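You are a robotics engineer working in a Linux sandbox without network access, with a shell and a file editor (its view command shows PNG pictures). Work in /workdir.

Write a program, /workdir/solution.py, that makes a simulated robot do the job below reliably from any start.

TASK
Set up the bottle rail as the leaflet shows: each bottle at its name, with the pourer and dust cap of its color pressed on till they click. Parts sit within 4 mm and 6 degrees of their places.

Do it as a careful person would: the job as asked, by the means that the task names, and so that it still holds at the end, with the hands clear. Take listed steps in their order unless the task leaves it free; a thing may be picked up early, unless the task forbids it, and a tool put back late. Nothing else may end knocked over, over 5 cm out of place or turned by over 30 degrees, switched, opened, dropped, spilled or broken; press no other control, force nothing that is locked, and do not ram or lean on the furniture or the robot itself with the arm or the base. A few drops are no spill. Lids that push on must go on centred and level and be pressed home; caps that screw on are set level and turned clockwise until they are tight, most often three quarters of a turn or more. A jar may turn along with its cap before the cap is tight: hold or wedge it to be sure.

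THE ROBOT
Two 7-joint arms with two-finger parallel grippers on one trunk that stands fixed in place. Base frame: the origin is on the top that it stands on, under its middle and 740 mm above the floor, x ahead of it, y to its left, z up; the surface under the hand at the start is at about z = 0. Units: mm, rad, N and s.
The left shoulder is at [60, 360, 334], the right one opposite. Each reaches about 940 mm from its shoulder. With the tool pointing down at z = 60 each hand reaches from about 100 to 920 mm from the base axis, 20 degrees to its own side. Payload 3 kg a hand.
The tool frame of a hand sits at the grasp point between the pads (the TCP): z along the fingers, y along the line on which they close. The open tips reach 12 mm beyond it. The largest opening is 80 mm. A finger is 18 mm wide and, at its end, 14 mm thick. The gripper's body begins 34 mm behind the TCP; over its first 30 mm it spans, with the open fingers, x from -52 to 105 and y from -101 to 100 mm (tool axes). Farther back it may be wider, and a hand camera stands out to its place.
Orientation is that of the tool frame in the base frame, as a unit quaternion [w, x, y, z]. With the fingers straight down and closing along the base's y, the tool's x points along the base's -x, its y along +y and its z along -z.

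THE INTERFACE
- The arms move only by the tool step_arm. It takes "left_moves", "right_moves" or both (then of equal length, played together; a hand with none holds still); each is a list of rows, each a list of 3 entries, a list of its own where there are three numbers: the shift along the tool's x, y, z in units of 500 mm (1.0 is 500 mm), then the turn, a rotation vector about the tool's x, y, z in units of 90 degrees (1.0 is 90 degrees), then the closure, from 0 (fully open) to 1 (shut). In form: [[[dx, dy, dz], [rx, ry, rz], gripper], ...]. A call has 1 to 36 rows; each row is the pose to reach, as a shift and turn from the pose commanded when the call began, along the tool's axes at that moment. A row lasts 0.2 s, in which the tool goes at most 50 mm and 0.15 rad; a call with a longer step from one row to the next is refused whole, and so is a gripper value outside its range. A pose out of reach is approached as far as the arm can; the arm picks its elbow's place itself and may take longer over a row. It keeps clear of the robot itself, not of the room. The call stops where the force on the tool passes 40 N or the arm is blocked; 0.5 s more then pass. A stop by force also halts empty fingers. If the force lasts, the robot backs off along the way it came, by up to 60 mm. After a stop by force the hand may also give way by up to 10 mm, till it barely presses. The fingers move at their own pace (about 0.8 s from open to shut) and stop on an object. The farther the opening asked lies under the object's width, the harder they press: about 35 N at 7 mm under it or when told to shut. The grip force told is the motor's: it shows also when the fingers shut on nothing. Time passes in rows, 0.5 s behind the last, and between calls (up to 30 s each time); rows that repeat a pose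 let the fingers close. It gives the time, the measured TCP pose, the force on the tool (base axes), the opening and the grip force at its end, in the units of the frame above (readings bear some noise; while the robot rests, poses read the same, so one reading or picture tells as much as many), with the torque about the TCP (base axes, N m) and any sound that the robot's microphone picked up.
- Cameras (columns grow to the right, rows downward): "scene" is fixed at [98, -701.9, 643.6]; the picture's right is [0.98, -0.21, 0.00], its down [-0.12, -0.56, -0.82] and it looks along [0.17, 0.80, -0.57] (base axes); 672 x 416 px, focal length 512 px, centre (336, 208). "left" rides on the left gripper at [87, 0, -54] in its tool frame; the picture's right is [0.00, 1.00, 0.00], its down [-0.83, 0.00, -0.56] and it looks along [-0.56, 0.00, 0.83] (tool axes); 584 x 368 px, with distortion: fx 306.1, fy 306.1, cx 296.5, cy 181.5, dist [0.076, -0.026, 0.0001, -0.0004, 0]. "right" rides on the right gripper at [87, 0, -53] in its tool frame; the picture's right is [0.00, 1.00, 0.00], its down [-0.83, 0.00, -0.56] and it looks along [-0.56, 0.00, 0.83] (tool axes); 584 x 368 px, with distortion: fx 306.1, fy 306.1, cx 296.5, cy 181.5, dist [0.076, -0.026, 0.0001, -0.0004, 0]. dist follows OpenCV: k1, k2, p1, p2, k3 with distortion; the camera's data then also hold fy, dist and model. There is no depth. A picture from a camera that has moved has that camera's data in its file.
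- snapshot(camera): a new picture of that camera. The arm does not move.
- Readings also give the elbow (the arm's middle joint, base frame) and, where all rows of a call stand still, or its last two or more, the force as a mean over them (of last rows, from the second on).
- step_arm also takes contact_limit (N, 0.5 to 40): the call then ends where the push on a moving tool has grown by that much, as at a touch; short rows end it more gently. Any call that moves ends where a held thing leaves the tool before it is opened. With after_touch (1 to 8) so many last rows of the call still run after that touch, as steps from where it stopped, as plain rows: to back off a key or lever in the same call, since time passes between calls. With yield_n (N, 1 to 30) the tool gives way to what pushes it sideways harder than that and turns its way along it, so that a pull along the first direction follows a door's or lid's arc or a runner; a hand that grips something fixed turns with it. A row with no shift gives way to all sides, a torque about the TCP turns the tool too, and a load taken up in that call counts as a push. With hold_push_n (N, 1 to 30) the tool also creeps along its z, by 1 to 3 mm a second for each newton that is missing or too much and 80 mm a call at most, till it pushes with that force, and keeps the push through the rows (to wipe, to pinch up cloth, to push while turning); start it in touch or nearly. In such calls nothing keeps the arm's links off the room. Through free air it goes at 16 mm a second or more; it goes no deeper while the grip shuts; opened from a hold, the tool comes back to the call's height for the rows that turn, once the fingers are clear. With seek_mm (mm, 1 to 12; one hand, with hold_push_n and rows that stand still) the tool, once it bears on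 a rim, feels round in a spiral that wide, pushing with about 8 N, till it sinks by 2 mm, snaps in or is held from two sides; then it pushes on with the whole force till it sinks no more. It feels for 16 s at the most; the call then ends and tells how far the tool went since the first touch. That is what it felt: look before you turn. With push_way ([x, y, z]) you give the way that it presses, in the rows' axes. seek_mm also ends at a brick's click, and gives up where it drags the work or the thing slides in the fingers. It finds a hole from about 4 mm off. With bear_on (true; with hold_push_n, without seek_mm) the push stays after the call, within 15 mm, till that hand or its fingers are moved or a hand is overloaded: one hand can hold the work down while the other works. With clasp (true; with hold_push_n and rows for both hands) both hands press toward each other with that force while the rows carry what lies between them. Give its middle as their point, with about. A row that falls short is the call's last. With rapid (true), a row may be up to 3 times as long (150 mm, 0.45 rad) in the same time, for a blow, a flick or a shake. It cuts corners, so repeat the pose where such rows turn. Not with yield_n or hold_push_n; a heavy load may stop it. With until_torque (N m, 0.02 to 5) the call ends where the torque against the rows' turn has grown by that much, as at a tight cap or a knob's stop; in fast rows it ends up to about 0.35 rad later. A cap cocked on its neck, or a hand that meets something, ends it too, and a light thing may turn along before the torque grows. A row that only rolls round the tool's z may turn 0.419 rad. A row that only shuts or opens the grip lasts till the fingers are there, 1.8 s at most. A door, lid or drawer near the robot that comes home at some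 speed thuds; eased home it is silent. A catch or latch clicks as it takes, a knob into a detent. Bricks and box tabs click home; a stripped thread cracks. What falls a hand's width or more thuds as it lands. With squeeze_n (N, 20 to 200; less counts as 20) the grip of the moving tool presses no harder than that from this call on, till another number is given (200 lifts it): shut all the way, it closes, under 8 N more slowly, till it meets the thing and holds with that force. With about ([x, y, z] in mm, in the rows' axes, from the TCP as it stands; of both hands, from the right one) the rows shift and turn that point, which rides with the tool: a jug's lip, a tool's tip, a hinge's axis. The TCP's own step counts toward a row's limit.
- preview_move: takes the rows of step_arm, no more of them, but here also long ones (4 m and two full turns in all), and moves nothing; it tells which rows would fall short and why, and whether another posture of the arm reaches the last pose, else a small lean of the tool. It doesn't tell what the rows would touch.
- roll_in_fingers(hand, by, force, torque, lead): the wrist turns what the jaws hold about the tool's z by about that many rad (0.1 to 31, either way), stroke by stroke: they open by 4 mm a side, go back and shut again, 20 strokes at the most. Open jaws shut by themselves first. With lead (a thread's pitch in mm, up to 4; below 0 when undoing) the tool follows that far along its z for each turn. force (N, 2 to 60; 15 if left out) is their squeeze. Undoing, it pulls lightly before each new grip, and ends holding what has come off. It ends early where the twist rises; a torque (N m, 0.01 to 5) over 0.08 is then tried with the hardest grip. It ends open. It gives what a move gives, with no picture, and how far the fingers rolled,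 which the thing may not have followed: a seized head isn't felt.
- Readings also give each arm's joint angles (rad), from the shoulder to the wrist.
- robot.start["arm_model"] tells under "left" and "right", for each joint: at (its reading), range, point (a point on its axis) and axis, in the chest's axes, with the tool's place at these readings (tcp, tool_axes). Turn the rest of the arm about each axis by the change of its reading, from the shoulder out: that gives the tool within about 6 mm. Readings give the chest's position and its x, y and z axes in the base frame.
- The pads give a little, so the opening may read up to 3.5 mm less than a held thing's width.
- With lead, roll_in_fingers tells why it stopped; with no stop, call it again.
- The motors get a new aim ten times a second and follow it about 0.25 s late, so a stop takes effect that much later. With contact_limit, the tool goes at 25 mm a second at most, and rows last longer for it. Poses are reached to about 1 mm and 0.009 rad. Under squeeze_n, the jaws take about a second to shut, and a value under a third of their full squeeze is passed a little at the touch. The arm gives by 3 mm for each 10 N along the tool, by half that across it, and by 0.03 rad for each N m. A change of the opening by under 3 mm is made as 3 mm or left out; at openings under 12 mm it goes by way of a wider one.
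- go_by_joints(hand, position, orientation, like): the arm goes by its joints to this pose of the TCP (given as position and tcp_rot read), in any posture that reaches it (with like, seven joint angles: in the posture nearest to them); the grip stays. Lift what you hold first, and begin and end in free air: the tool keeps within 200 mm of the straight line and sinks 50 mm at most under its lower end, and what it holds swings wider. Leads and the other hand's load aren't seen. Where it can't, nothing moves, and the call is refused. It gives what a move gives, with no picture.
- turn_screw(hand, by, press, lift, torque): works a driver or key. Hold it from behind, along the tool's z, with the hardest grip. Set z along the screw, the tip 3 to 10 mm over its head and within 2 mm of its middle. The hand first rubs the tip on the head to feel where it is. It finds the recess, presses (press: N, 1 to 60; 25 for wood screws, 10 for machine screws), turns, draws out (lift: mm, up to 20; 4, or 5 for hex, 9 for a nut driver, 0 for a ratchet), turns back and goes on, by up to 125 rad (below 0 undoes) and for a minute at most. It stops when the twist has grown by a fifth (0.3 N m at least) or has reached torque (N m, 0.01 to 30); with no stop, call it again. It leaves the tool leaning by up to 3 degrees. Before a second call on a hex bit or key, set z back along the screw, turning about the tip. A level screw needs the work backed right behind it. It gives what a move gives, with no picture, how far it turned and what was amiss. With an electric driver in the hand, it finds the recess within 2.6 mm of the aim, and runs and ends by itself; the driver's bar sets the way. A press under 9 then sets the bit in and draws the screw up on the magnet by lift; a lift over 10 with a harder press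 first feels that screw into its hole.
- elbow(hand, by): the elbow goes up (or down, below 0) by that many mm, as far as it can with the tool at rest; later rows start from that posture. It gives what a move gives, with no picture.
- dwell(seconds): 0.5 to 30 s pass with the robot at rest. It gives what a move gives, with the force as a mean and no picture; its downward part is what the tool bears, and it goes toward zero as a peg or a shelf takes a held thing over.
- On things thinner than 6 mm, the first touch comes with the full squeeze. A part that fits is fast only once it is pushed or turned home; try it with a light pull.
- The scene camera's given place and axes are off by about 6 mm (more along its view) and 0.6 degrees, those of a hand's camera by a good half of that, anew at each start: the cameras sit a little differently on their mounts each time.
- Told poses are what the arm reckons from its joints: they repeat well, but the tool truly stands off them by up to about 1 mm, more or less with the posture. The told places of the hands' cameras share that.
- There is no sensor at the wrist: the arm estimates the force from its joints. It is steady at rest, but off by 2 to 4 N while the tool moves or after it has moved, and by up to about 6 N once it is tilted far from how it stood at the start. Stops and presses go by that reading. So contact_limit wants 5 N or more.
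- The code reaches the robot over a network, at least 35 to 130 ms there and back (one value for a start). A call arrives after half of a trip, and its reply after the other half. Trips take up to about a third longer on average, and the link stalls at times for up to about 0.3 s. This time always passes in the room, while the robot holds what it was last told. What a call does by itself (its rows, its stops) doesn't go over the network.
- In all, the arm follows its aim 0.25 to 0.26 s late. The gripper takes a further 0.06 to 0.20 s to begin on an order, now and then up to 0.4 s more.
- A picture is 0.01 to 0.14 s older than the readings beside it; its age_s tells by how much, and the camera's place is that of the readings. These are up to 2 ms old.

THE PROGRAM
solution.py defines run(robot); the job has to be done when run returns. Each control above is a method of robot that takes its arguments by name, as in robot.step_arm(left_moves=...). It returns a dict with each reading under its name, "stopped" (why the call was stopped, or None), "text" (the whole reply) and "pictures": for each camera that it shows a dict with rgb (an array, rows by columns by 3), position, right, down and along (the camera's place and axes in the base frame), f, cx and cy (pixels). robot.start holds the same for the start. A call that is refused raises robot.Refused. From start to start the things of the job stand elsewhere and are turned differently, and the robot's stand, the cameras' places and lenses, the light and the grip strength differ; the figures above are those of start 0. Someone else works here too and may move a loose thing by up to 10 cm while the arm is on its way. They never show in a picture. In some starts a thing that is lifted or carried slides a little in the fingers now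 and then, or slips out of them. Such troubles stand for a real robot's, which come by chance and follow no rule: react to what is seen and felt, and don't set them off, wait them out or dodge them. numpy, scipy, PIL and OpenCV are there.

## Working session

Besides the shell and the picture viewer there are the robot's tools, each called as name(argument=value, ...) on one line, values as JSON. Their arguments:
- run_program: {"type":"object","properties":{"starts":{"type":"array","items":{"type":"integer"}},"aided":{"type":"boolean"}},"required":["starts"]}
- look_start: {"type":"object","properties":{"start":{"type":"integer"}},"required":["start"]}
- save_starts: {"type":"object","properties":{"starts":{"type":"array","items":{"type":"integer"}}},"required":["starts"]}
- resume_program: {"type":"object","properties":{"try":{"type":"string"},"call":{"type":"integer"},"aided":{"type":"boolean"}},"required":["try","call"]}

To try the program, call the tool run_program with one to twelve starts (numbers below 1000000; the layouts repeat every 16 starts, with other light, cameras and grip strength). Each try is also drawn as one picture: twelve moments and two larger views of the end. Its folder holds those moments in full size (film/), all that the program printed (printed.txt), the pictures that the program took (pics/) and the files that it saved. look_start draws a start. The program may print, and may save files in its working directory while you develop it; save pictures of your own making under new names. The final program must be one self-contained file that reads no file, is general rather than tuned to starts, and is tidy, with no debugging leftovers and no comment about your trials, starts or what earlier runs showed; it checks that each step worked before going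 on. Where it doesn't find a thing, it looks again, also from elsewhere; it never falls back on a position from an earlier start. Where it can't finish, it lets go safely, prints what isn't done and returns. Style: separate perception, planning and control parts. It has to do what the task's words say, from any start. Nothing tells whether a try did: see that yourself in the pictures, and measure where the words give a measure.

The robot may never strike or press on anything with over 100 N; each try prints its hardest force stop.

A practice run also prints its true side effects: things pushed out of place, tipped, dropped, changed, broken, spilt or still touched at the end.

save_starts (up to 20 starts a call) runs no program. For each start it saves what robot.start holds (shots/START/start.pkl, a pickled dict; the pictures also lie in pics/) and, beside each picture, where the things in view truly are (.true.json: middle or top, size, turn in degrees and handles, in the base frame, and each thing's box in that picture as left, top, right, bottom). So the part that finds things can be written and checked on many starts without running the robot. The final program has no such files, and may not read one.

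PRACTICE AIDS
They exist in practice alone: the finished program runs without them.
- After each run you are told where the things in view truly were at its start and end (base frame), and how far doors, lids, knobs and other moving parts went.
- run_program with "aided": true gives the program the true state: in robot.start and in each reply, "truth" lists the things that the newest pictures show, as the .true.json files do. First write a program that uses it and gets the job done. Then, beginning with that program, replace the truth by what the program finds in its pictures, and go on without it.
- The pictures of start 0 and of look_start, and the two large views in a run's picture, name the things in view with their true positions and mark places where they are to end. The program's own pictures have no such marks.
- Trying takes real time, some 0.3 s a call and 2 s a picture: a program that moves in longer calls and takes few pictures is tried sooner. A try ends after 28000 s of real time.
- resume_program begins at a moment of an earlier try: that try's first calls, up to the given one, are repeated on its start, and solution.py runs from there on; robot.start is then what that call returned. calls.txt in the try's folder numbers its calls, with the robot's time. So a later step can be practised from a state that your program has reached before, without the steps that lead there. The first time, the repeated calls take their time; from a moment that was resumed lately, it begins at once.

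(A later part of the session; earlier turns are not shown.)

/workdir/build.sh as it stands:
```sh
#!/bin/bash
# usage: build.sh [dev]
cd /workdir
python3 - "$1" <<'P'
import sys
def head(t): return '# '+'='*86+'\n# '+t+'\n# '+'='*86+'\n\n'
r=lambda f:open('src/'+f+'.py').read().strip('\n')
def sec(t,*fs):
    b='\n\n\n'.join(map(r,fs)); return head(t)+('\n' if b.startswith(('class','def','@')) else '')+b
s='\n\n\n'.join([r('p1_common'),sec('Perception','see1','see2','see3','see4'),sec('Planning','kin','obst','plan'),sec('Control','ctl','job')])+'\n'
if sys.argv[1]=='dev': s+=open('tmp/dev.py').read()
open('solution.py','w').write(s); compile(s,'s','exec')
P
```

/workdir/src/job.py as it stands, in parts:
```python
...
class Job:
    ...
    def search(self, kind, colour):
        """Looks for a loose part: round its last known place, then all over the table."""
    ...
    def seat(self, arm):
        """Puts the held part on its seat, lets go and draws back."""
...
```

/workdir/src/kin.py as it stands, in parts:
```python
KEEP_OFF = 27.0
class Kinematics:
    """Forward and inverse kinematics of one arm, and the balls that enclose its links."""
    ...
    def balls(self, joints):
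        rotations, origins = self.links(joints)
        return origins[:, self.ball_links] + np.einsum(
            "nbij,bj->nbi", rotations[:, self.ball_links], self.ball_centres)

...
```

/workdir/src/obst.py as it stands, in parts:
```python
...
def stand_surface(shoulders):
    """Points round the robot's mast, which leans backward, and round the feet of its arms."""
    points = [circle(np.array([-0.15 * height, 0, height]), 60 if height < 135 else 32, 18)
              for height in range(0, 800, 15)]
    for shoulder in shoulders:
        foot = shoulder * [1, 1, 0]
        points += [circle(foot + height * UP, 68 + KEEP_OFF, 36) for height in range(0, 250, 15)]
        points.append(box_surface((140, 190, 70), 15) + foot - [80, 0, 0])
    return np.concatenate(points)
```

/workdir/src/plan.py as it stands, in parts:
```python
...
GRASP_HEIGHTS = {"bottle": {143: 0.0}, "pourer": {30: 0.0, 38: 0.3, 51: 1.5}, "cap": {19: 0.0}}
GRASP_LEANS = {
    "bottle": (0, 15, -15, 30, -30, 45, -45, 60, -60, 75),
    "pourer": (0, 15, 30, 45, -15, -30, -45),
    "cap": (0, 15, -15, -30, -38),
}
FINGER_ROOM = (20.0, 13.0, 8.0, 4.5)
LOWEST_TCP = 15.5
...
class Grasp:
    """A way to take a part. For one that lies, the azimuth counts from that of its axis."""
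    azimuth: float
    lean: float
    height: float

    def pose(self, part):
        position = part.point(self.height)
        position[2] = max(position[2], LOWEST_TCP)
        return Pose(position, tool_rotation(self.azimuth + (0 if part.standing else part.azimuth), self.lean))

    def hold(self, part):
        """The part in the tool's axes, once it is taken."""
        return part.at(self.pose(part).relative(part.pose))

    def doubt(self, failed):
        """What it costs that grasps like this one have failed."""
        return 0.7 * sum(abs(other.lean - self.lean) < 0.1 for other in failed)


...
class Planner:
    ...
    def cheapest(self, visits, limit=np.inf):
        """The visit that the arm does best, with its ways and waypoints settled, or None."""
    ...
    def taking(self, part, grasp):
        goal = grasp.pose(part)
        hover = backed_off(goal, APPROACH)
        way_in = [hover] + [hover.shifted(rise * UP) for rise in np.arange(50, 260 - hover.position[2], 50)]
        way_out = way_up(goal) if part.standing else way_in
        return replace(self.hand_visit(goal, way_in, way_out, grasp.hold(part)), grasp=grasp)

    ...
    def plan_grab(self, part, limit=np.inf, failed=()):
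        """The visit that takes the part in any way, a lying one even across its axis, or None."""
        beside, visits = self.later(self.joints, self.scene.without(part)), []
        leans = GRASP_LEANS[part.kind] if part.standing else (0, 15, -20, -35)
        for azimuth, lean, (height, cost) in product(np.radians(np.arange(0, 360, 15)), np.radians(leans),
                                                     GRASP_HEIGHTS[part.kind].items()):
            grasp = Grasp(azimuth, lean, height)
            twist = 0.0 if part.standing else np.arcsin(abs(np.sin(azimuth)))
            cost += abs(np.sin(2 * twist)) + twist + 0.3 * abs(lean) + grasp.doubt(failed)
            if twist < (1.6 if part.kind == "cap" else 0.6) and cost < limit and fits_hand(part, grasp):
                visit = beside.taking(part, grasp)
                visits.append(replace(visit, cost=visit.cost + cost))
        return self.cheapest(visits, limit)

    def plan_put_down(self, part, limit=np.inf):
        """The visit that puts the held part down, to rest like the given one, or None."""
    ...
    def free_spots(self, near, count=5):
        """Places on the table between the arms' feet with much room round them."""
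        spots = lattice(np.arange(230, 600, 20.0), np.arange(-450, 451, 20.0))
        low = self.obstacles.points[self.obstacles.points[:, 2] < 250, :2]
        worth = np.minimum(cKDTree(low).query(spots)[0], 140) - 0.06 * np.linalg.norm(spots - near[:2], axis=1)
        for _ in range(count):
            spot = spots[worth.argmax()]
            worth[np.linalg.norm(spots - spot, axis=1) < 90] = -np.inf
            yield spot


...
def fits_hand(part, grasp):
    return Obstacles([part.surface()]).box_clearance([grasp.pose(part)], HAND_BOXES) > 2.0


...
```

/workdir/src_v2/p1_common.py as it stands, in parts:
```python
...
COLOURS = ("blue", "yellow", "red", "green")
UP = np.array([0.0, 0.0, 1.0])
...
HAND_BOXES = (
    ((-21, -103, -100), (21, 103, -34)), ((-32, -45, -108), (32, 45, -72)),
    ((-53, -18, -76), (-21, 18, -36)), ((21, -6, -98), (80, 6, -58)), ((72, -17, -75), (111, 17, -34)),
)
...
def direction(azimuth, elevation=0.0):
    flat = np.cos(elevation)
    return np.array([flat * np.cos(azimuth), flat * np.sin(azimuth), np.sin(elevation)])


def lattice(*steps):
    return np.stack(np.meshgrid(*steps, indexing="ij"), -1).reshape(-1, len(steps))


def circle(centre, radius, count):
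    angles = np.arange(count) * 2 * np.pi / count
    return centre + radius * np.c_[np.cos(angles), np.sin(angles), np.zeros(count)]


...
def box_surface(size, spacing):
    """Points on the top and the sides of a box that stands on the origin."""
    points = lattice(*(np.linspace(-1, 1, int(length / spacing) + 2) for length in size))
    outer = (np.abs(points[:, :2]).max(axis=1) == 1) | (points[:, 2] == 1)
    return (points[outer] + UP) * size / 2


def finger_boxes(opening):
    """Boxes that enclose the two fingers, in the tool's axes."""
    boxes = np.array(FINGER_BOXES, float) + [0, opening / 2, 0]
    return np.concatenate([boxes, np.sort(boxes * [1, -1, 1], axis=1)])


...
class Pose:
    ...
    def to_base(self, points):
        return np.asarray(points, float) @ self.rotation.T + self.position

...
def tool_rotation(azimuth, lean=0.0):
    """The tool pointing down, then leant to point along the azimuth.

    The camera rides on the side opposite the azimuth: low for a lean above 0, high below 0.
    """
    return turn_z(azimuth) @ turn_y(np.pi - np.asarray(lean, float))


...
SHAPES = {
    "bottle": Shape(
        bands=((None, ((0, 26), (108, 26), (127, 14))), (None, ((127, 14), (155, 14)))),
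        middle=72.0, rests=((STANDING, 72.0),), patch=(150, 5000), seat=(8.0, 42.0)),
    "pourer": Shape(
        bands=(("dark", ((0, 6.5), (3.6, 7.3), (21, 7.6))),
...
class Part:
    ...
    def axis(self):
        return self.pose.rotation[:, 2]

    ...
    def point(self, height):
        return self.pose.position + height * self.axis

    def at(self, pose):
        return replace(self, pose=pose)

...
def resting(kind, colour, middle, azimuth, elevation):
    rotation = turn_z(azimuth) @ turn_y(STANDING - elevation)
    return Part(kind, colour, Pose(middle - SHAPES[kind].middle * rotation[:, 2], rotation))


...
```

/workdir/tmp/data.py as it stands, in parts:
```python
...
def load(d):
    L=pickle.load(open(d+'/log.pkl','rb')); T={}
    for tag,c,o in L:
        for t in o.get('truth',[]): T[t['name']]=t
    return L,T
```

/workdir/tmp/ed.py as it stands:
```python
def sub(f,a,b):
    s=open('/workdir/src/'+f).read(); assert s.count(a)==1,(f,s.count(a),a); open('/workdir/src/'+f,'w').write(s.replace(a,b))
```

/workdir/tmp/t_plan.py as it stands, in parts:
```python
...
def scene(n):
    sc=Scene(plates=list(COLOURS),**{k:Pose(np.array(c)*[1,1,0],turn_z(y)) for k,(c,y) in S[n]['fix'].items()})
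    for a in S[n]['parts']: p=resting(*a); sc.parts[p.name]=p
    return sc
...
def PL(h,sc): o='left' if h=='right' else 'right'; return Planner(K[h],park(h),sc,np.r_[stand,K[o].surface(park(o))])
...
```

run_program(starts=[2,3], aided=true)

```text
start 2: the program ran to its end; ended at 491 s after 212 calls; force stops 0; side effects: none; picture: runs/018_start2/film.png
truly, at the start (base frame, mm): bottle rail middle [317.0, 149.0, 25.0], turned 7.0 degrees; small light rum bottle middle [343.0, 276.0, 78.0], turned -118.0 degrees; small gold rum bottle middle [346.0, 362.0, 78.0], turned -77.0 degrees; small dark rum bottle middle [158.0, 256.0, 78.0], turned -9.0 degrees; small lime juice bottle middle [484.0, 396.0, 78.0], turned 121.0 degrees; blue pourer middle [463.0, -172.0, 42.0], turned -76.0 degrees; blue dust cap middle [104.0, -226.0, 8.0], turned -83.0 degrees; yellow pourer middle [248.0, -54.0, 19.0], turned 83.0 degrees; yellow dust cap middle [115.0, -104.0, 8.0], turned 17.0 degrees; red pourer middle [523.0, -304.0, 19.0], turned -53.0 degrees; red dust cap middle [215.0, -145.0, 8.0], turned 138.0 degrees; green pourer middle [451.0, -124.0, 42.0], turned -76.0 degrees; green dust cap middle [220.0, -198.0, 8.0], turned 101.0 degrees; drying block middle [457.0, -148.0, 14.0], turned -76.0 degrees; leaflet middle [661.0, 38.0, 133.0], turned -91.0 degrees
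truly, at the end (base frame, mm): bottle rail middle [317.0, 149.0, 25.0], turned 7.0 degrees; small dark rum bottle middle [158.0, 256.0, 78.0], turned -9.0 degrees; small lime juice bottle middle [484.0, 396.0, 78.0], turned 121.0 degrees; blue pourer middle [463.0, -172.0, 42.0], turned -76.0 degrees; blue dust cap middle [90.0, -261.0, 8.0], turned 165.0 degrees; red pourer middle [523.0, -304.0, 19.0], turned -53.0 degrees; green pourer middle [451.0, -124.0, 42.0], turned -76.0 degrees; drying block middle [457.0, -148.0, 14.0], turned -76.0 degrees
[-1.433 -0.182  0.892  2.049  0.122  1.199  0.016]

start 3: the program ran to its end; ended at 506 s after 210 calls; force stops 0; side effects: none; picture: runs/018_start3/film.png
truly, at the start (base frame, mm): bottle rail middle [334.0, 199.0, 25.0], turned -51.0 degrees; small light rum bottle middle [210.0, 485.0, 78.0], turned 52.0 degrees; small gold rum bottle middle [314.0, 492.0, 78.0], turned 158.0 degrees; small dark rum bottle middle [266.0, 395.0, 78.0], turned 155.0 degrees; small lime juice bottle middle [431.0, 504.0, 78.0], turned 161.0 degrees; blue pourer middle [418.0, -95.0, 42.0], turned -84.0 degrees; blue dust cap middle [303.0, -273.0, 8.0], turned 57.0 degrees; yellow pourer middle [408.0, 4.0, 42.0], turned -84.0 degrees; yellow dust cap middle [204.0, -143.0, 8.0], turned 144.0 degrees; red pourer middle [505.0, -119.0, 19.0], turned 68.0 degrees; red dust cap middle [332.0, -53.0, 8.0], turned -140.0 degrees; green pourer middle [413.0, -45.0, 42.0], turned -84.0 degrees; green dust cap middle [267.0, -74.0, 8.0], turned -157.0 degrees; leaflet middle [612.0, 176.0, 133.0], turned -99.0 degrees; drying block middle [416.0, -70.0, 14.0], turned -84.0 degrees
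truly, at the end (base frame, mm): bottle rail middle [334.0, 199.0, 25.0], turned -51.0 degrees; small light rum bottle middle [210.0, 485.0, 78.0], turned 52.0 degrees; small gold rum bottle middle [314.0, 492.0, 78.0], turned 158.0 degrees; small dark rum bottle middle [266.0, 395.0, 78.0], turned 155.0 degrees; small lime juice bottle middle [431.0, 504.0, 78.0], turned 161.0 degrees; blue dust cap middle [303.0, -273.0, 8.0], turned 57.0 degrees; yellow pourer middle [408.0, 4.0, 42.0], turned -84.0 degrees; yellow dust cap middle [204.0, -143.0, 8.0], turned 144.0 degrees; drying block middle [416.0, -70.0, 14.0], turned -84.0 degrees
[-1.417 -0.18   0.876  2.049  0.126  1.199  0.017]
```

```bash
cd /workdir/tmp; cat > t_foot2.py <<'E'
from lib import *
import pickle,re,collections
D=[]
for st in (2,3):
    s=pickle.load(open('/workdir/shots/%d/start.pkl'%st,'rb'))
    K={h:Kinematics(s['arm_model'][h],np.array(s['chest position'])) for h in ('left','right')}
    for e in pickle.load(open('/workdir/runs/018_start%d/probes.pkl'%st,'rb')):
        e['k']=K['left']; e['o']=K['right']; m=re.search(r'\(row \d+: ([^;]*)',e['why']); e['r']=m.group(1) if m else e['why'][:50]; D.append(e)
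def hand_pts():
    P=[];I=[]
    for i,b in enumerate(np.concatenate([np.array(HAND_BOXES,float),finger_boxes(32)])):
        p=lattice(*(np.linspace(b[0][j],b[1][j],int((b[1][j]-b[0][j])/5)+2) for j in range(3))); P.append(p); I+=[i]*len(p)
    return np.concatenate(P),np.array(I)
HP,HI=hand_pts()
if __name__=='__main__':
  print(collections.Counter(e['r'] for e in D)); L=[]
  for e in D:
    foot=e['o'].shoulder*[1,1,0]; p=Pose(e['tcp'],e['rot']).to_base(HP)-foot; r=np.hypot(p[:,0],p[:,1]); i=r.argmin(); k=e['k']; b=k.balls(e['q'])[0][5:-11]-foot; g=np.hypot(b[:,0],b[:,1])-k.ball_radii[5:-11]; j=g.argmin()
    L.append((p[i,2],'%s tcp r%.0f a%.0f | box %d r%.0f a%.0f z%.0f | ball %d r%.0f z%.0f'%(e['r'][-9:],np.linalg.norm((e['tcp']-foot)[:2]),np.degrees(np.arctan2(*(e['tcp']-foot)[1::-1])),HI[i],r[i],np.degrees(np.arctan2(p[i,1],p[i,0])),p[i,2],j+5,g[j],b[j,2])))
  L=[l for _,l in sorted(L)]
  for a,b in zip(L[:len(L)//2],L[len(L)//2:]): print(a,'   ',b)
E
python3 t_foot2.py
```

```text
Counter({"the arm would meet the robot's body": 90})
ot's body tcp r152 a43 | box 2 r102 a43 z65 | ball 20 r118 z149     ot's body tcp r136 a67 | box 2 r101 a59 z76 | ball 20 r135 z141
ot's body tcp r152 a44 | box 2 r102 a40 z65 | ball 20 r118 z151     ot's body tcp r198 a37 | box 4 r95 a38 z78 | ball 15 r135 z238
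ot's body tcp r151 a87 | box 2 r100 a87 z66 | ball 21 r116 z151     ot's body tcp r191 a39 | box 4 r93 a44 z84 | ball 15 r160 z243
ot's body tcp r153 a59 | box 2 r102 a59 z66 | ball 20 r119 z151     ot's body tcp r192 a63 | box 4 r92 a64 z85 | ball 15 r146 z246
ot's body tcp r151 a45 | box 2 r102 a42 z66 | ball 21 r116 z150     ot's body tcp r188 a46 | box 4 r91 a36 z85 | ball 20 r169 z147
ot's body tcp r151 a71 | box 2 r101 a70 z67 | ball 20 r118 z151     ot's body tcp r185 a48 | box 4 r92 a59 z88 | ball 15 r162 z245
ot's body tcp r150 a88 | box 2 r100 a86 z67 | ball 20 r118 z151     ot's body tcp r187 a65 | box 4 r91 a57 z88 | ball 20 r173 z147
ot's body tcp r151 a45 | box 2 r102 a42 z67 | ball 21 r117 z151     ot's body tcp r186 a84 | box 4 r90 a89 z89 | ball 20 r174 z146
ot's body tcp r149 a77 | box 2 r101 a81 z67 | ball 20 r120 z151     ot's body tcp r178 a66 | box 4 r91 a85 z89 | ball 15 r150 z249
ot's body tcp r148 a84 | box 2 r100 a79 z67 | ball 20 r120 z150     ot's body tcp r183 a53 | box 4 r90 a42 z90 | ball 20 r171 z145
ot's body tcp r146 a89 | box 2 r101 a86 z68 | ball 20 r119 z150     ot's body tcp r185 a53 | box 4 r91 a48 z91 | ball 15 r168 z241
ot's body tcp r149 a60 | box 2 r102 a64 z68 | ball 20 r124 z149     ot's body tcp r182 a83 | box 4 r90 a82 z92 | ball 20 r175 z144
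ot's body tcp r149 a70 | box 2 r101 a67 z68 | ball 21 r119 z149     ot's body tcp r183 a42 | box 4 r89 a37 z92 | ball 15 r143 z238
ot's body tcp r148 a51 | box 2 r102 a46 z69 | ball 20 r124 z149     ot's body tcp r183 a53 | box 4 r91 a52 z92 | ball 15 r159 z241
ot's body tcp r147 a39 | box 2 r102 a32 z69 | ball 20 r123 z149     ot's body tcp r175 a80 | box 4 r87 a92 z95 | ball 20 r170 z142
ot's body tcp r148 a70 | box 2 r101 a71 z69 | ball 22 r124 z148     ot's body tcp r180 a44 | box 4 r90 a49 z96 | ball 15 r156 z241
ot's body tcp r145 a46 | box 2 r102 a52 z70 | ball 20 r124 z148     ot's body tcp r178 a36 | box 4 r88 a33 z97 | ball 15 r144 z241
ot's body tcp r145 a61 | box 2 r102 a60 z70 | ball 20 r123 z148     ot's body tcp r170 a81 | box 4 r87 a95 z99 | ball 21 r169 z138
ot's body tcp r146 a36 | box 2 r102 a41 z70 | ball 20 r128 z147     ot's body tcp r175 a63 | box 4 r87 a64 z100 | ball 15 r159 z248
ot's body tcp r146 a59 | box 2 r101 a61 z71 | ball 22 r122 z147     ot's body tcp r174 a66 | box 4 r87 a63 z101 | ball 15 r156 z248
ot's body tcp r144 a43 | box 2 r101 a51 z71 | ball 20 r126 z148     ot's body tcp r170 a68 | box 4 r86 a64 z103 | ball 20 r176 z138
ot's body tcp r144 a69 | box 2 r100 a67 z72 | ball 20 r128 z147     ot's body tcp r170 a80 | box 4 r85 a81 z103 | ball 20 r176 z137
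ot's body tcp r145 a71 | box 2 r100 a70 z72 | ball 20 r127 z148     ot's body tcp r167 a67 | box 4 r87 a56 z105 | ball 15 r108 z261
ot's body tcp r143 a77 | box 2 r100 a74 z72 | ball 20 r129 z145     ot's body tcp r167 a70 | box 4 r86 a71 z105 | ball 20 r177 z137
ot's body tcp r143 a84 | box 2 r100 a78 z72 | ball 20 r126 z147     ot's body tcp r166 a81 | box 4 r85 a77 z106 | ball 20 r178 z136
ot's body tcp r145 a63 | box 2 r101 a62 z72 | ball 21 r126 z147     ot's body tcp r167 a42 | box 4 r86 a45 z106 | ball 15 r148 z248
ot's body tcp r143 a40 | box 2 r101 a33 z72 | ball 20 r130 z147     ot's body tcp r166 a53 | box 4 r85 a52 z107 | ball 20 r179 z135
ot's body tcp r141 a38 | box 2 r101 a41 z72 | ball 20 r129 z145     ot's body tcp r165 a75 | box 4 r84 a80 z107 | ball 20 r177 z136
ot's body tcp r141 a39 | box 2 r101 a32 z73 | ball 20 r130 z144     ot's body tcp r161 a81 | box 4 r84 a93 z108 | ball 20 r170 z135
ot's body tcp r142 a37 | box 2 r101 a42 z73 | ball 20 r130 z144     ot's body tcp r164 a40 | box 4 r85 a39 z108 | ball 15 r151 z252
ot's body tcp r144 a60 | box 2 r101 a60 z73 | ball 21 r129 z146     ot's body tcp r164 a57 | box 4 r85 a56 z108 | ball 20 r178 z133
ot's body tcp r143 a39 | box 2 r101 a41 z74 | ball 20 r132 z145     ot's body tcp r158 a73 | box 4 r82 a77 z111 | ball 20 r175 z131
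ot's body tcp r142 a43 | box 2 r101 a44 z74 | ball 20 r132 z143     ot's body tcp r152 a37 | box 4 r83 a26 z115 | ball 15 r118 z256
ot's body tcp r139 a83 | box 2 r99 a90 z74 | ball 20 r129 z145     ot's body tcp r153 a70 | box 4 r82 a71 z115 | ball 15 r131 z258
ot's body tcp r141 a73 | box 2 r100 a78 z74 | ball 20 r130 z146     ot's body tcp r151 a70 | box 4 r83 a69 z117 | ball 15 r132 z259
ot's body tcp r141 a69 | box 2 r100 a70 z74 | ball 22 r129 z143     ot's body tcp r151 a42 | box 4 r83 a37 z117 | ball 15 r127 z257
ot's body tcp r140 a85 | box 2 r99 a84 z74 | ball 20 r130 z144     ot's body tcp r149 a71 | box 4 r83 a70 z119 | ball 15 r134 z257
ot's body tcp r139 a88 | box 2 r98 a88 z74 | ball 22 r130 z143     ot's body tcp r149 a46 | box 4 r83 a50 z119 | ball 15 r139 z258
ot's body tcp r138 a68 | box 2 r100 a63 z74 | ball 20 r131 z144     ot's body tcp r148 a66 | box 4 r84 a63 z119 | ball 20 r179 z122
ot's body tcp r141 a76 | box 2 r99 a76 z74 | ball 15 r130 z246     ot's body tcp r147 a60 | box 4 r84 a54 z120 | ball 15 r138 z257
ot's body tcp r140 a48 | box 2 r100 a49 z75 | ball 22 r130 z142     ot's body tcp r146 a44 | box 4 r82 a45 z121 | ball 15 r139 z256
ot's body tcp r139 a70 | box 2 r99 a75 z75 | ball 20 r132 z144     ot's body tcp r147 a42 | box 4 r84 a37 z121 | ball 15 r139 z257
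ot's body tcp r139 a71 | box 2 r99 a76 z75 | ball 20 r133 z143     ot's body tcp r142 a66 | box 4 r82 a65 z123 | ball 15 r143 z253
ot's body tcp r137 a47 | box 2 r100 a49 z75 | ball 20 r133 z142     ot's body tcp r141 a46 | box 4 r83 a52 z123 | ball 15 r145 z255
ot's body tcp r135 a87 | box 2 r98 a94 z75 | ball 20 r132 z142     ot's body tcp r140 a42 | box 4 r83 a46 z124 | ball 15 r149 z253
```

```bash
cd /workdir; PYTHONPATH=$PYTHONPATH:tmp python3 - <<'E'
from ed import sub
sub('obst.py','''circle(foot + height * UP, 68 + KEEP_OFF, 36) for height in range(0, 250, 15)]''','''circle(foot + height * UP, np.interp(height, (65, 110), (98, 80)), 72)
                   for height in range(0, 250, 8)]''')
sub('obst.py','''        points.append(box_surface((140, 190, 70), 15) + foot - [80, 0, 0])''','''        points.append(box_surface((120, 190, 70), 15) + foot - [100, 0, 0])''')
sub('plan.py','''FINGER_ROOM =''','''# A part that is only moved aside may be held in more ways.
GRAB_HEIGHTS = {**GRASP_HEIGHTS, "cap": {19: 0.0, 8: 0.6, 26: 0.6}}
GRAB_LEANS = (0, 12, 20, -20, -35, -45)
FINGER_ROOM =''')
sub('plan.py','''else (0, 15, -20, -35)''','''else GRAB_LEANS''')
sub('plan.py','''np.radians(leans),
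                                                     GRASP_HEIGHTS[part.kind].items()):''','''np.radians(leans),
                                                     GRAB_HEIGHTS[part.kind].items()):''')
E
cd tmp; cat > t_foot3.py <<'E'
from t_plan import *
def f(a):
    r,yaw=a; sc=scene(3)
    for kind in SHAPES:
        for c in COLOURS: p=sc.parts[c+' '+kind]; sc.parts[p.name]=p.at(Pose(sc.seat(p),np.eye(3)))
    w=np.radians(70); p=resting('cap','blue',np.array([60,-360,8.])+r*direction(w),w+np.radians(yaw),-.07); sc.parts[p.name]=p
    t=time.time(); v=PL('left',sc).plan_grab(p)
    return '%d %3d '%a+(v and 'a%.0f l%.0f h%d c%.1f'%(np.degrees(v.grasp.azimuth),np.degrees(v.grasp.lean),v.grasp.height,v.cost) or 'NONE')+' %.0fs'%(time.time()-t)
if __name__=='__main__':
    from multiprocessing import Pool
    for s in Pool(2).imap(f,[(r,y) for r in (132,138,150) for y in (0,30,60,90,135,180)]): print(s,flush=True)
E
export OMP_NUM_THREADS=1 OPENBLAS_NUM_THREADS=1; python3 t_foot3.py; python3 t_plan.py 2 9
```

```text
132   0 a180 l20 h26 c2.1 6s
132  30 a165 l20 h26 c3.4 6s
132  60 NONE 5s
132  90 NONE 6s
132 135 NONE 6s
132 180 a0 l20 h8 c2.4 6s
138   0 a180 l20 h19 c1.4 6s
138  30 a180 l20 h26 c2.6 6s
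138  60 a120 l20 h19 c3.5 6s
138  90 NONE 6s
138 135 a180 l-35 h8 c2.1 6s
138 180 a0 l20 h8 c1.7 6s
150   0 a180 l12 h19 c1.1 7s
150  30 a180 l12 h19 c1.6 7s
150  60 a90 l20 h19 c2.9 7s
150  90 a90 l20 h19 c2.7 7s
150 135 a180 l-35 h19 c1.4 6s
150 180 a0 l20 h19 c1.1 7s
 2   |bc HARD None [ 104. -226.] l a0 l20 h8 c2.6 -> [ 242. -200.] 12s+9s  79s
 9   |bc HARD None [  88. -224.] l a0 l20 h8 c2.1 -> [ 242. -200.] 12s+7s  83s
```

```bash
cd /workdir; PYTHONPATH=$PYTHONPATH:tmp python3 - <<'E'
from ed import sub
sub('plan.py','''# A part that is only moved aside may be held in more ways.
GRAB_HEIGHTS = {**GRASP_HEIGHTS, "cap": {19: 0.0, 8: 0.6, 26: 0.6}}
GRAB_LEANS = (0, 12, 20, -20, -35, -45)
''','')
sub('plan.py','''    """A way to take a part. For one that lies, the azimuth counts from that of its axis."""
    azimuth: float
    lean: float
    height: float

    def pose(self, part):
        position = part.point(self.height)
        position[2] = max(position[2], LOWEST_TCP)
        return Pose(position, tool_rotation(self.azimuth + (0 if part.standing else part.azimuth), self.lean))
''','''    """A way to take a part. For one that lies, the azimuth counts from that of its axis.

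    With a setback, the leaning fingers stop that much short of the axis' point at that height.
    """
    azimuth: float
    lean: float
    height: float
    setback: float = 0.0

    def pose(self, part):
        azimuth = self.azimuth + (0 if part.standing else part.azimuth)
        position = part.point(self.height) - self.setback * np.sign(self.lean) * direction(azimuth)
        position[2] = max(position[2], LOWEST_TCP)
        return Pose(position, tool_rotation(azimuth, self.lean))
''')
s=open('/workdir/src/plan.py').read()
a=s.index('        leans = GRASP_LEANS[part.kind] if part.standing'); b=s.index('        return self.cheapest(visits, limit)\n\n    def plan_put_down')
s=s[:a]+'''        for cost, grasp in loose_grasps(part):
            cost += grasp.doubt(failed)
            if cost < limit and fits_hand(part, grasp):
                visit = beside.taking(part, grasp)
                visits.append(replace(visit, cost=visit.cost + cost))
'''+s[b:]
s+='''

def loose_grasps(part):
    """Grasps that will do for moving the part aside, with what each costs."""
    leans = GRASP_LEANS[part.kind] if part.standing else (0, 12, 20, -20, -35, -45)
    holds = [(height, 0.0, cost) for height, cost in GRASP_HEIGHTS[part.kind].items()]
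    if part.kind == "cap":
        holds = [(16, 0.0, 0.0), (16, 8.0, 0.7)]
    for azimuth, lean, (height, setback, cost) in product(np.radians(np.arange(0, 360, 15)), np.radians(leans), holds):
        twist = 0.0 if part.standing else np.arcsin(abs(np.sin(azimuth)))
        if twist < 0.6 or part.kind == "cap":
            yield cost + abs(np.sin(2 * twist)) + twist + 0.3 * abs(lean), Grasp(azimuth, lean, height, setback)
'''
open('/workdir/src/plan.py','w').write(s)
E
cd tmp; sed -i 's/v.grasp.height,v.cost) or/v.grasp.setback,v.cost) or/' t_foot3.py; export OMP_NUM_THREADS=1 OPENBLAS_NUM_THREADS=1; python3 t_foot3.py | paste - - -; python3 t_plan.py 2 9 8 13
```

```text
132   0 a180 l20 h8 c2.4 4s	132  30 a150 l20 h8 c3.8 4s	132  60 a120 l20 h8 c4.4 4s
132  90 a90 l20 h8 c4.0 4s	132 135 a45 l20 h8 c4.2 4s	132 180 a0 l20 h8 c2.5 4s
138   0 a180 l20 h8 c1.8 5s	138  30 a180 l20 h8 c3.0 4s	138  60 a105 l20 h8 c3.8 5s
138  90 a90 l20 h8 c3.4 5s	138 135 a180 l-35 h8 c2.2 4s	138 180 a0 l20 h8 c1.8 4s
150   0 a180 l20 h0 c1.1 5s	150  30 a180 l12 h0 c1.9 5s	150  60 a105 l20 h0 c2.9 6s
150  90 a90 l20 h0 c2.7 5s	150 135 a180 l-35 h0 c1.1 4s	150 180 a0 l20 h0 c1.1 5s
 2   |bc HARD None [ 104. -226.] l a345 l20 h16 c2.5 -> [ 242. -200.] 9s+10s  80s
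 9   |bc HARD None [  88. -224.] l a0 l20 h16 c2.2 -> [ 218. -180.] 8s+29s  106s
 8  |bp HARD None [ 477. -234.] r a30 l12 h30 c4.6 -> [ 575. -387.] 6s+2s |rpR l-15 s77 h51 o28 c3.4 w1  |bcR l-15 s79 h19 o35 c3.9 w2 |yc HARD None [  92. -217.] l a270 l20 h16 c3.1 -> [323. 318.] 11s+12s |rc HARD None [395. -82.] r a180 l-20 h16 c1.0 -> [ 577. -399.] 14s+2s |gc HARD None [ 210. -314.] l a0 l20 h16 c1.5 -> [ 294. -345.] 11s+5s  120s
13   |bc HARD None [ 187. -304.] l a195 l20 h16 c3.5 -> [ 385. -415.] 8s+9s |yc HARD 4.7 [ 200. -162.] l a180 l0 h16 c0.8 -> [ 243. -202.] 22s+20s |rc HARD None [316. -94.] l a345 l20 h16 c3.3 -> [ 244. -196.] 10s+34s  170s
```

```bash
cd /workdir/tmp; cat t_near.py; python3 t_near.py 015_start0 015_start3 015_start5 2>&1 | tail -30 | cut -c1-200
```

```text
from lib import *
import time
runs=sys.argv[1:] or ['014_start3']
def err(q,p):
    t=p.truth.get(tname(q.kind,q.colour))
    if not t: return 'no truth'
    e=q.point(q.shape.length/2)-t['centre']; w=unit((q.middle-p.camera.position)*[1,1,0])
    return 'depth %5.1f lat %5.1f z %5.1f tilt %.1f/%d'%(e@w,e@np.cross(UP,w),e[2],np.degrees(angle_between(q.axis,UP)),t['tilt'])
for r in runs:
    L=looks(r)
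    for n,p in L.items():
        if r[:3]=='014' and n>306: break
        if p.held:
            t=time.time(); h=measure_held(p,p.held); q=h.at(p.tool.carry(h.pose)); sl=np.degrees(angle_between(p.tool.rotation[:,2],-UP))
            s='%s %3d held %-14s slant %2.0f %.2f %s'%(r[:3],n,h.name,sl,h.score,err(q,p))
            if h.kind!='bottle' and p.by[-1]=='line_up':
                b=measure_seated([p.behind([q])],snapto(p.scene.parts[h.colour+' '+BELOW[h.kind]],p)); s+=' | seat %.2f %s'%(b.score,err(b,p))
            print(s,'%.1fs'%(time.time()-t))
        elif p.by[-1] in('sight','take'):
            for name,part in p.scene.parts.items():
                if tname(part.kind,part.colour) in p.truth and np.linalg.norm((part.point(GRASP_HEIGHTS[part.kind].__iter__().__next__())-p.tool.position)@p.tool.rotation[:,:2])<12:
                    q=fit_resting([p],part,reaches_for(p,part,6)); print('%s %3d %-5s%-14s lean  %2.0f %.2f %s'%(r[:3],n,p.by[-1],name,np.degrees(angle_between(p.tool.rotation[:,2],-UP)),q.score,err(q,p)))
015 211 take yellow pourer  lean  15 0.74 depth   0.4 lat   0.3 z   0.5 tilt 67.8/70
015 218 held yellow pourer  slant 53 0.84 depth   1.1 lat  -0.2 z   0.8 tilt 4.9/3 0.1s
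015 221 held yellow pourer  slant 58 0.84 depth   2.0 lat   0.0 z   0.7 tilt 0.2/2 | seat 0.40 depth   0.9 lat   0.0 z   0.2 tilt 0.1/0 0.0s
015 224 held yellow pourer  slant 58 0.84 depth   1.7 lat  -0.3 z   0.5 tilt 0.2/2 | seat 0.00 depth   0.0 lat   0.0 z   0.0 tilt 0.1/0 0.0s
015 248 held blue pourer    slant 68 0.71 depth   1.2 lat   0.1 z   0.4 tilt 2.5/2 0.5s
015 251 held blue pourer    slant 71 0.74 depth   1.0 lat  -0.1 z   0.8 tilt 1.5/0 | seat 0.00 depth   0.0 lat   0.0 z   0.0 tilt 0.0/0 0.6s
015 254 held blue pourer    slant 72 0.73 depth   1.9 lat   0.1 z   0.9 tilt 0.4/2 | seat 0.00 depth   0.0 lat   0.0 z   0.0 tilt 0.0/0 0.6s
015 274 sightblue cap       lean  38 0.94 depth  -0.7 lat   0.3 z   0.1 tilt 93.7/94
015 277 take blue cap       lean  38 0.00 depth -45.2 lat -46.8 z   0.0 tilt 94.0/93
015 283 sightgreen cap      lean  38 0.96 depth  -0.0 lat   0.5 z  -0.0 tilt 93.6/94
015 286 take green cap      lean  38 0.94 depth   0.3 lat  -0.3 z  -0.1 tilt 93.8/94
015 294 held green cap      slant 56 0.69 depth   2.0 lat   0.3 z   1.3 tilt 3.5/0 0.3s
015 297 held green cap      slant 52 0.65 depth   1.1 lat   0.1 z   0.7 tilt 0.2/3 | seat 0.90 depth   0.5 lat   0.0 z   0.1 tilt 0.0/0 0.4s
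015 300 held green cap      slant 52 0.63 depth   1.9 lat   0.0 z   0.7 tilt 0.2/3 | seat 0.66 depth  -1.0 lat  -0.2 z   0.1 tilt 0.0/0 0.5s
015 304 held green cap      slant 52 0.63 depth   1.7 lat   0.8 z   1.0 tilt 0.2/3 0.3s
015 318 sightblue cap       lean  30 0.00 depth  64.8 lat  -5.2 z   0.0 tilt 94.0/93
015 322 sightred cap        lean  15 0.95 depth   0.8 lat  -0.4 z  -0.2 tilt 93.7/94
015 325 take red cap        lean  15 0.91 depth   0.4 lat  -0.6 z  -0.1 tilt 93.6/94
015 333 held red cap        slant 79 0.86 depth  -0.1 lat   0.3 z   1.4 tilt 1.6/3 0.0s
015 336 held red cap        slant 80 0.91 depth  -0.4 lat   0.3 z   0.3 tilt 0.9/1 | seat 0.00 depth   0.0 lat   0.0 z   0.0 tilt 0.0/0 0.0s
015 339 held red cap        slant 81 0.91 depth   0.3 lat  -0.2 z   1.0 tilt 0.3/0 | seat 0.72 depth   0.1 lat   0.1 z   0.5 tilt 0.0/0 0.1s
015 343 held red cap        slant 82 0.54 depth   0.5 lat   0.1 z   0.7 tilt 0.5/0 0.4s
015 355 sightblue cap       lean  15 0.95 depth   1.4 lat  -0.8 z  -0.1 tilt 93.8/93
015 358 take blue cap       lean  15 0.86 depth   0.9 lat  -0.6 z  -0.2 tilt 93.1/93
015 366 held blue cap       slant 78 0.80 depth  -0.0 lat  -0.2 z   0.9 tilt 0.2/0 0.0s
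015 369 held blue cap       slant 78 0.80 depth   0.7 lat   0.0 z   0.9 tilt 0.2/0 | seat 0.00 depth   0.0 lat   0.0 z   0.0 tilt 0.0/0 0.0s
015 372 held blue cap       slant 78 0.88 depth   1.1 lat   0.1 z   1.6 tilt 0.2/0 | seat 0.67 depth   1.0 lat   0.5 z   0.2 tilt 0.1/0 0.0s
015 376 held blue cap       slant 78 0.48 depth   1.0 lat   0.7 z   1.4 tilt 0.5/0 0.5s
015 392 sightyellow cap     lean  35 0.94 depth  -0.9 lat  -0.2 z   0.3 tilt 94.0/94
015 395 take yellow cap     lean  35 0.94 depth   0.8 lat   0.4 z   0.2 tilt 93.8/94
```

```bash
cd /workdir; PYTHONPATH=$PYTHONPATH:tmp python3 - <<'E'
from ed import sub
sub('plan.py','''        worth = np.minimum(cKDTree(low).query(spots)[0], 140) - 0.06 * np.linalg.norm(spots - near[:2], axis=1)
''','''        worth = (np.minimum(cKDTree(low).query(spots)[0], 140) - 0.06 * np.linalg.norm(spots - near[:2], axis=1)
                 - 0.4 * np.maximum(310 - spots[:, 0], 0))
''')
sub('plan.py','Places on the table between the arms\' feet with much room round them.','Places on the table with much room round them, not too close to the robot.')
E
cat > tmp/sum.sh <<'E'
#!/bin/bash
# sum.sh runs... : mishaps and moved things per run
for r in "$@"; do echo "## $r: $(tail -1 /workdir/runs/$r/dev.txt)"; grep -E "MISHAP|REFUSED|aside|thud|OUT-OF" /workdir/runs/$r/dev.txt | grep -v "a move was refused: it found no way there; nothing moved$" | sed -E 's/ \[[- 0-9.]{30,}\] ?/ /; s/a move was refused: it found no way there; nothing moved//' | cut -c1-130; done
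E
chmod +x tmp/sum.sh; ./build.sh dev
```

```text
(no output)
```

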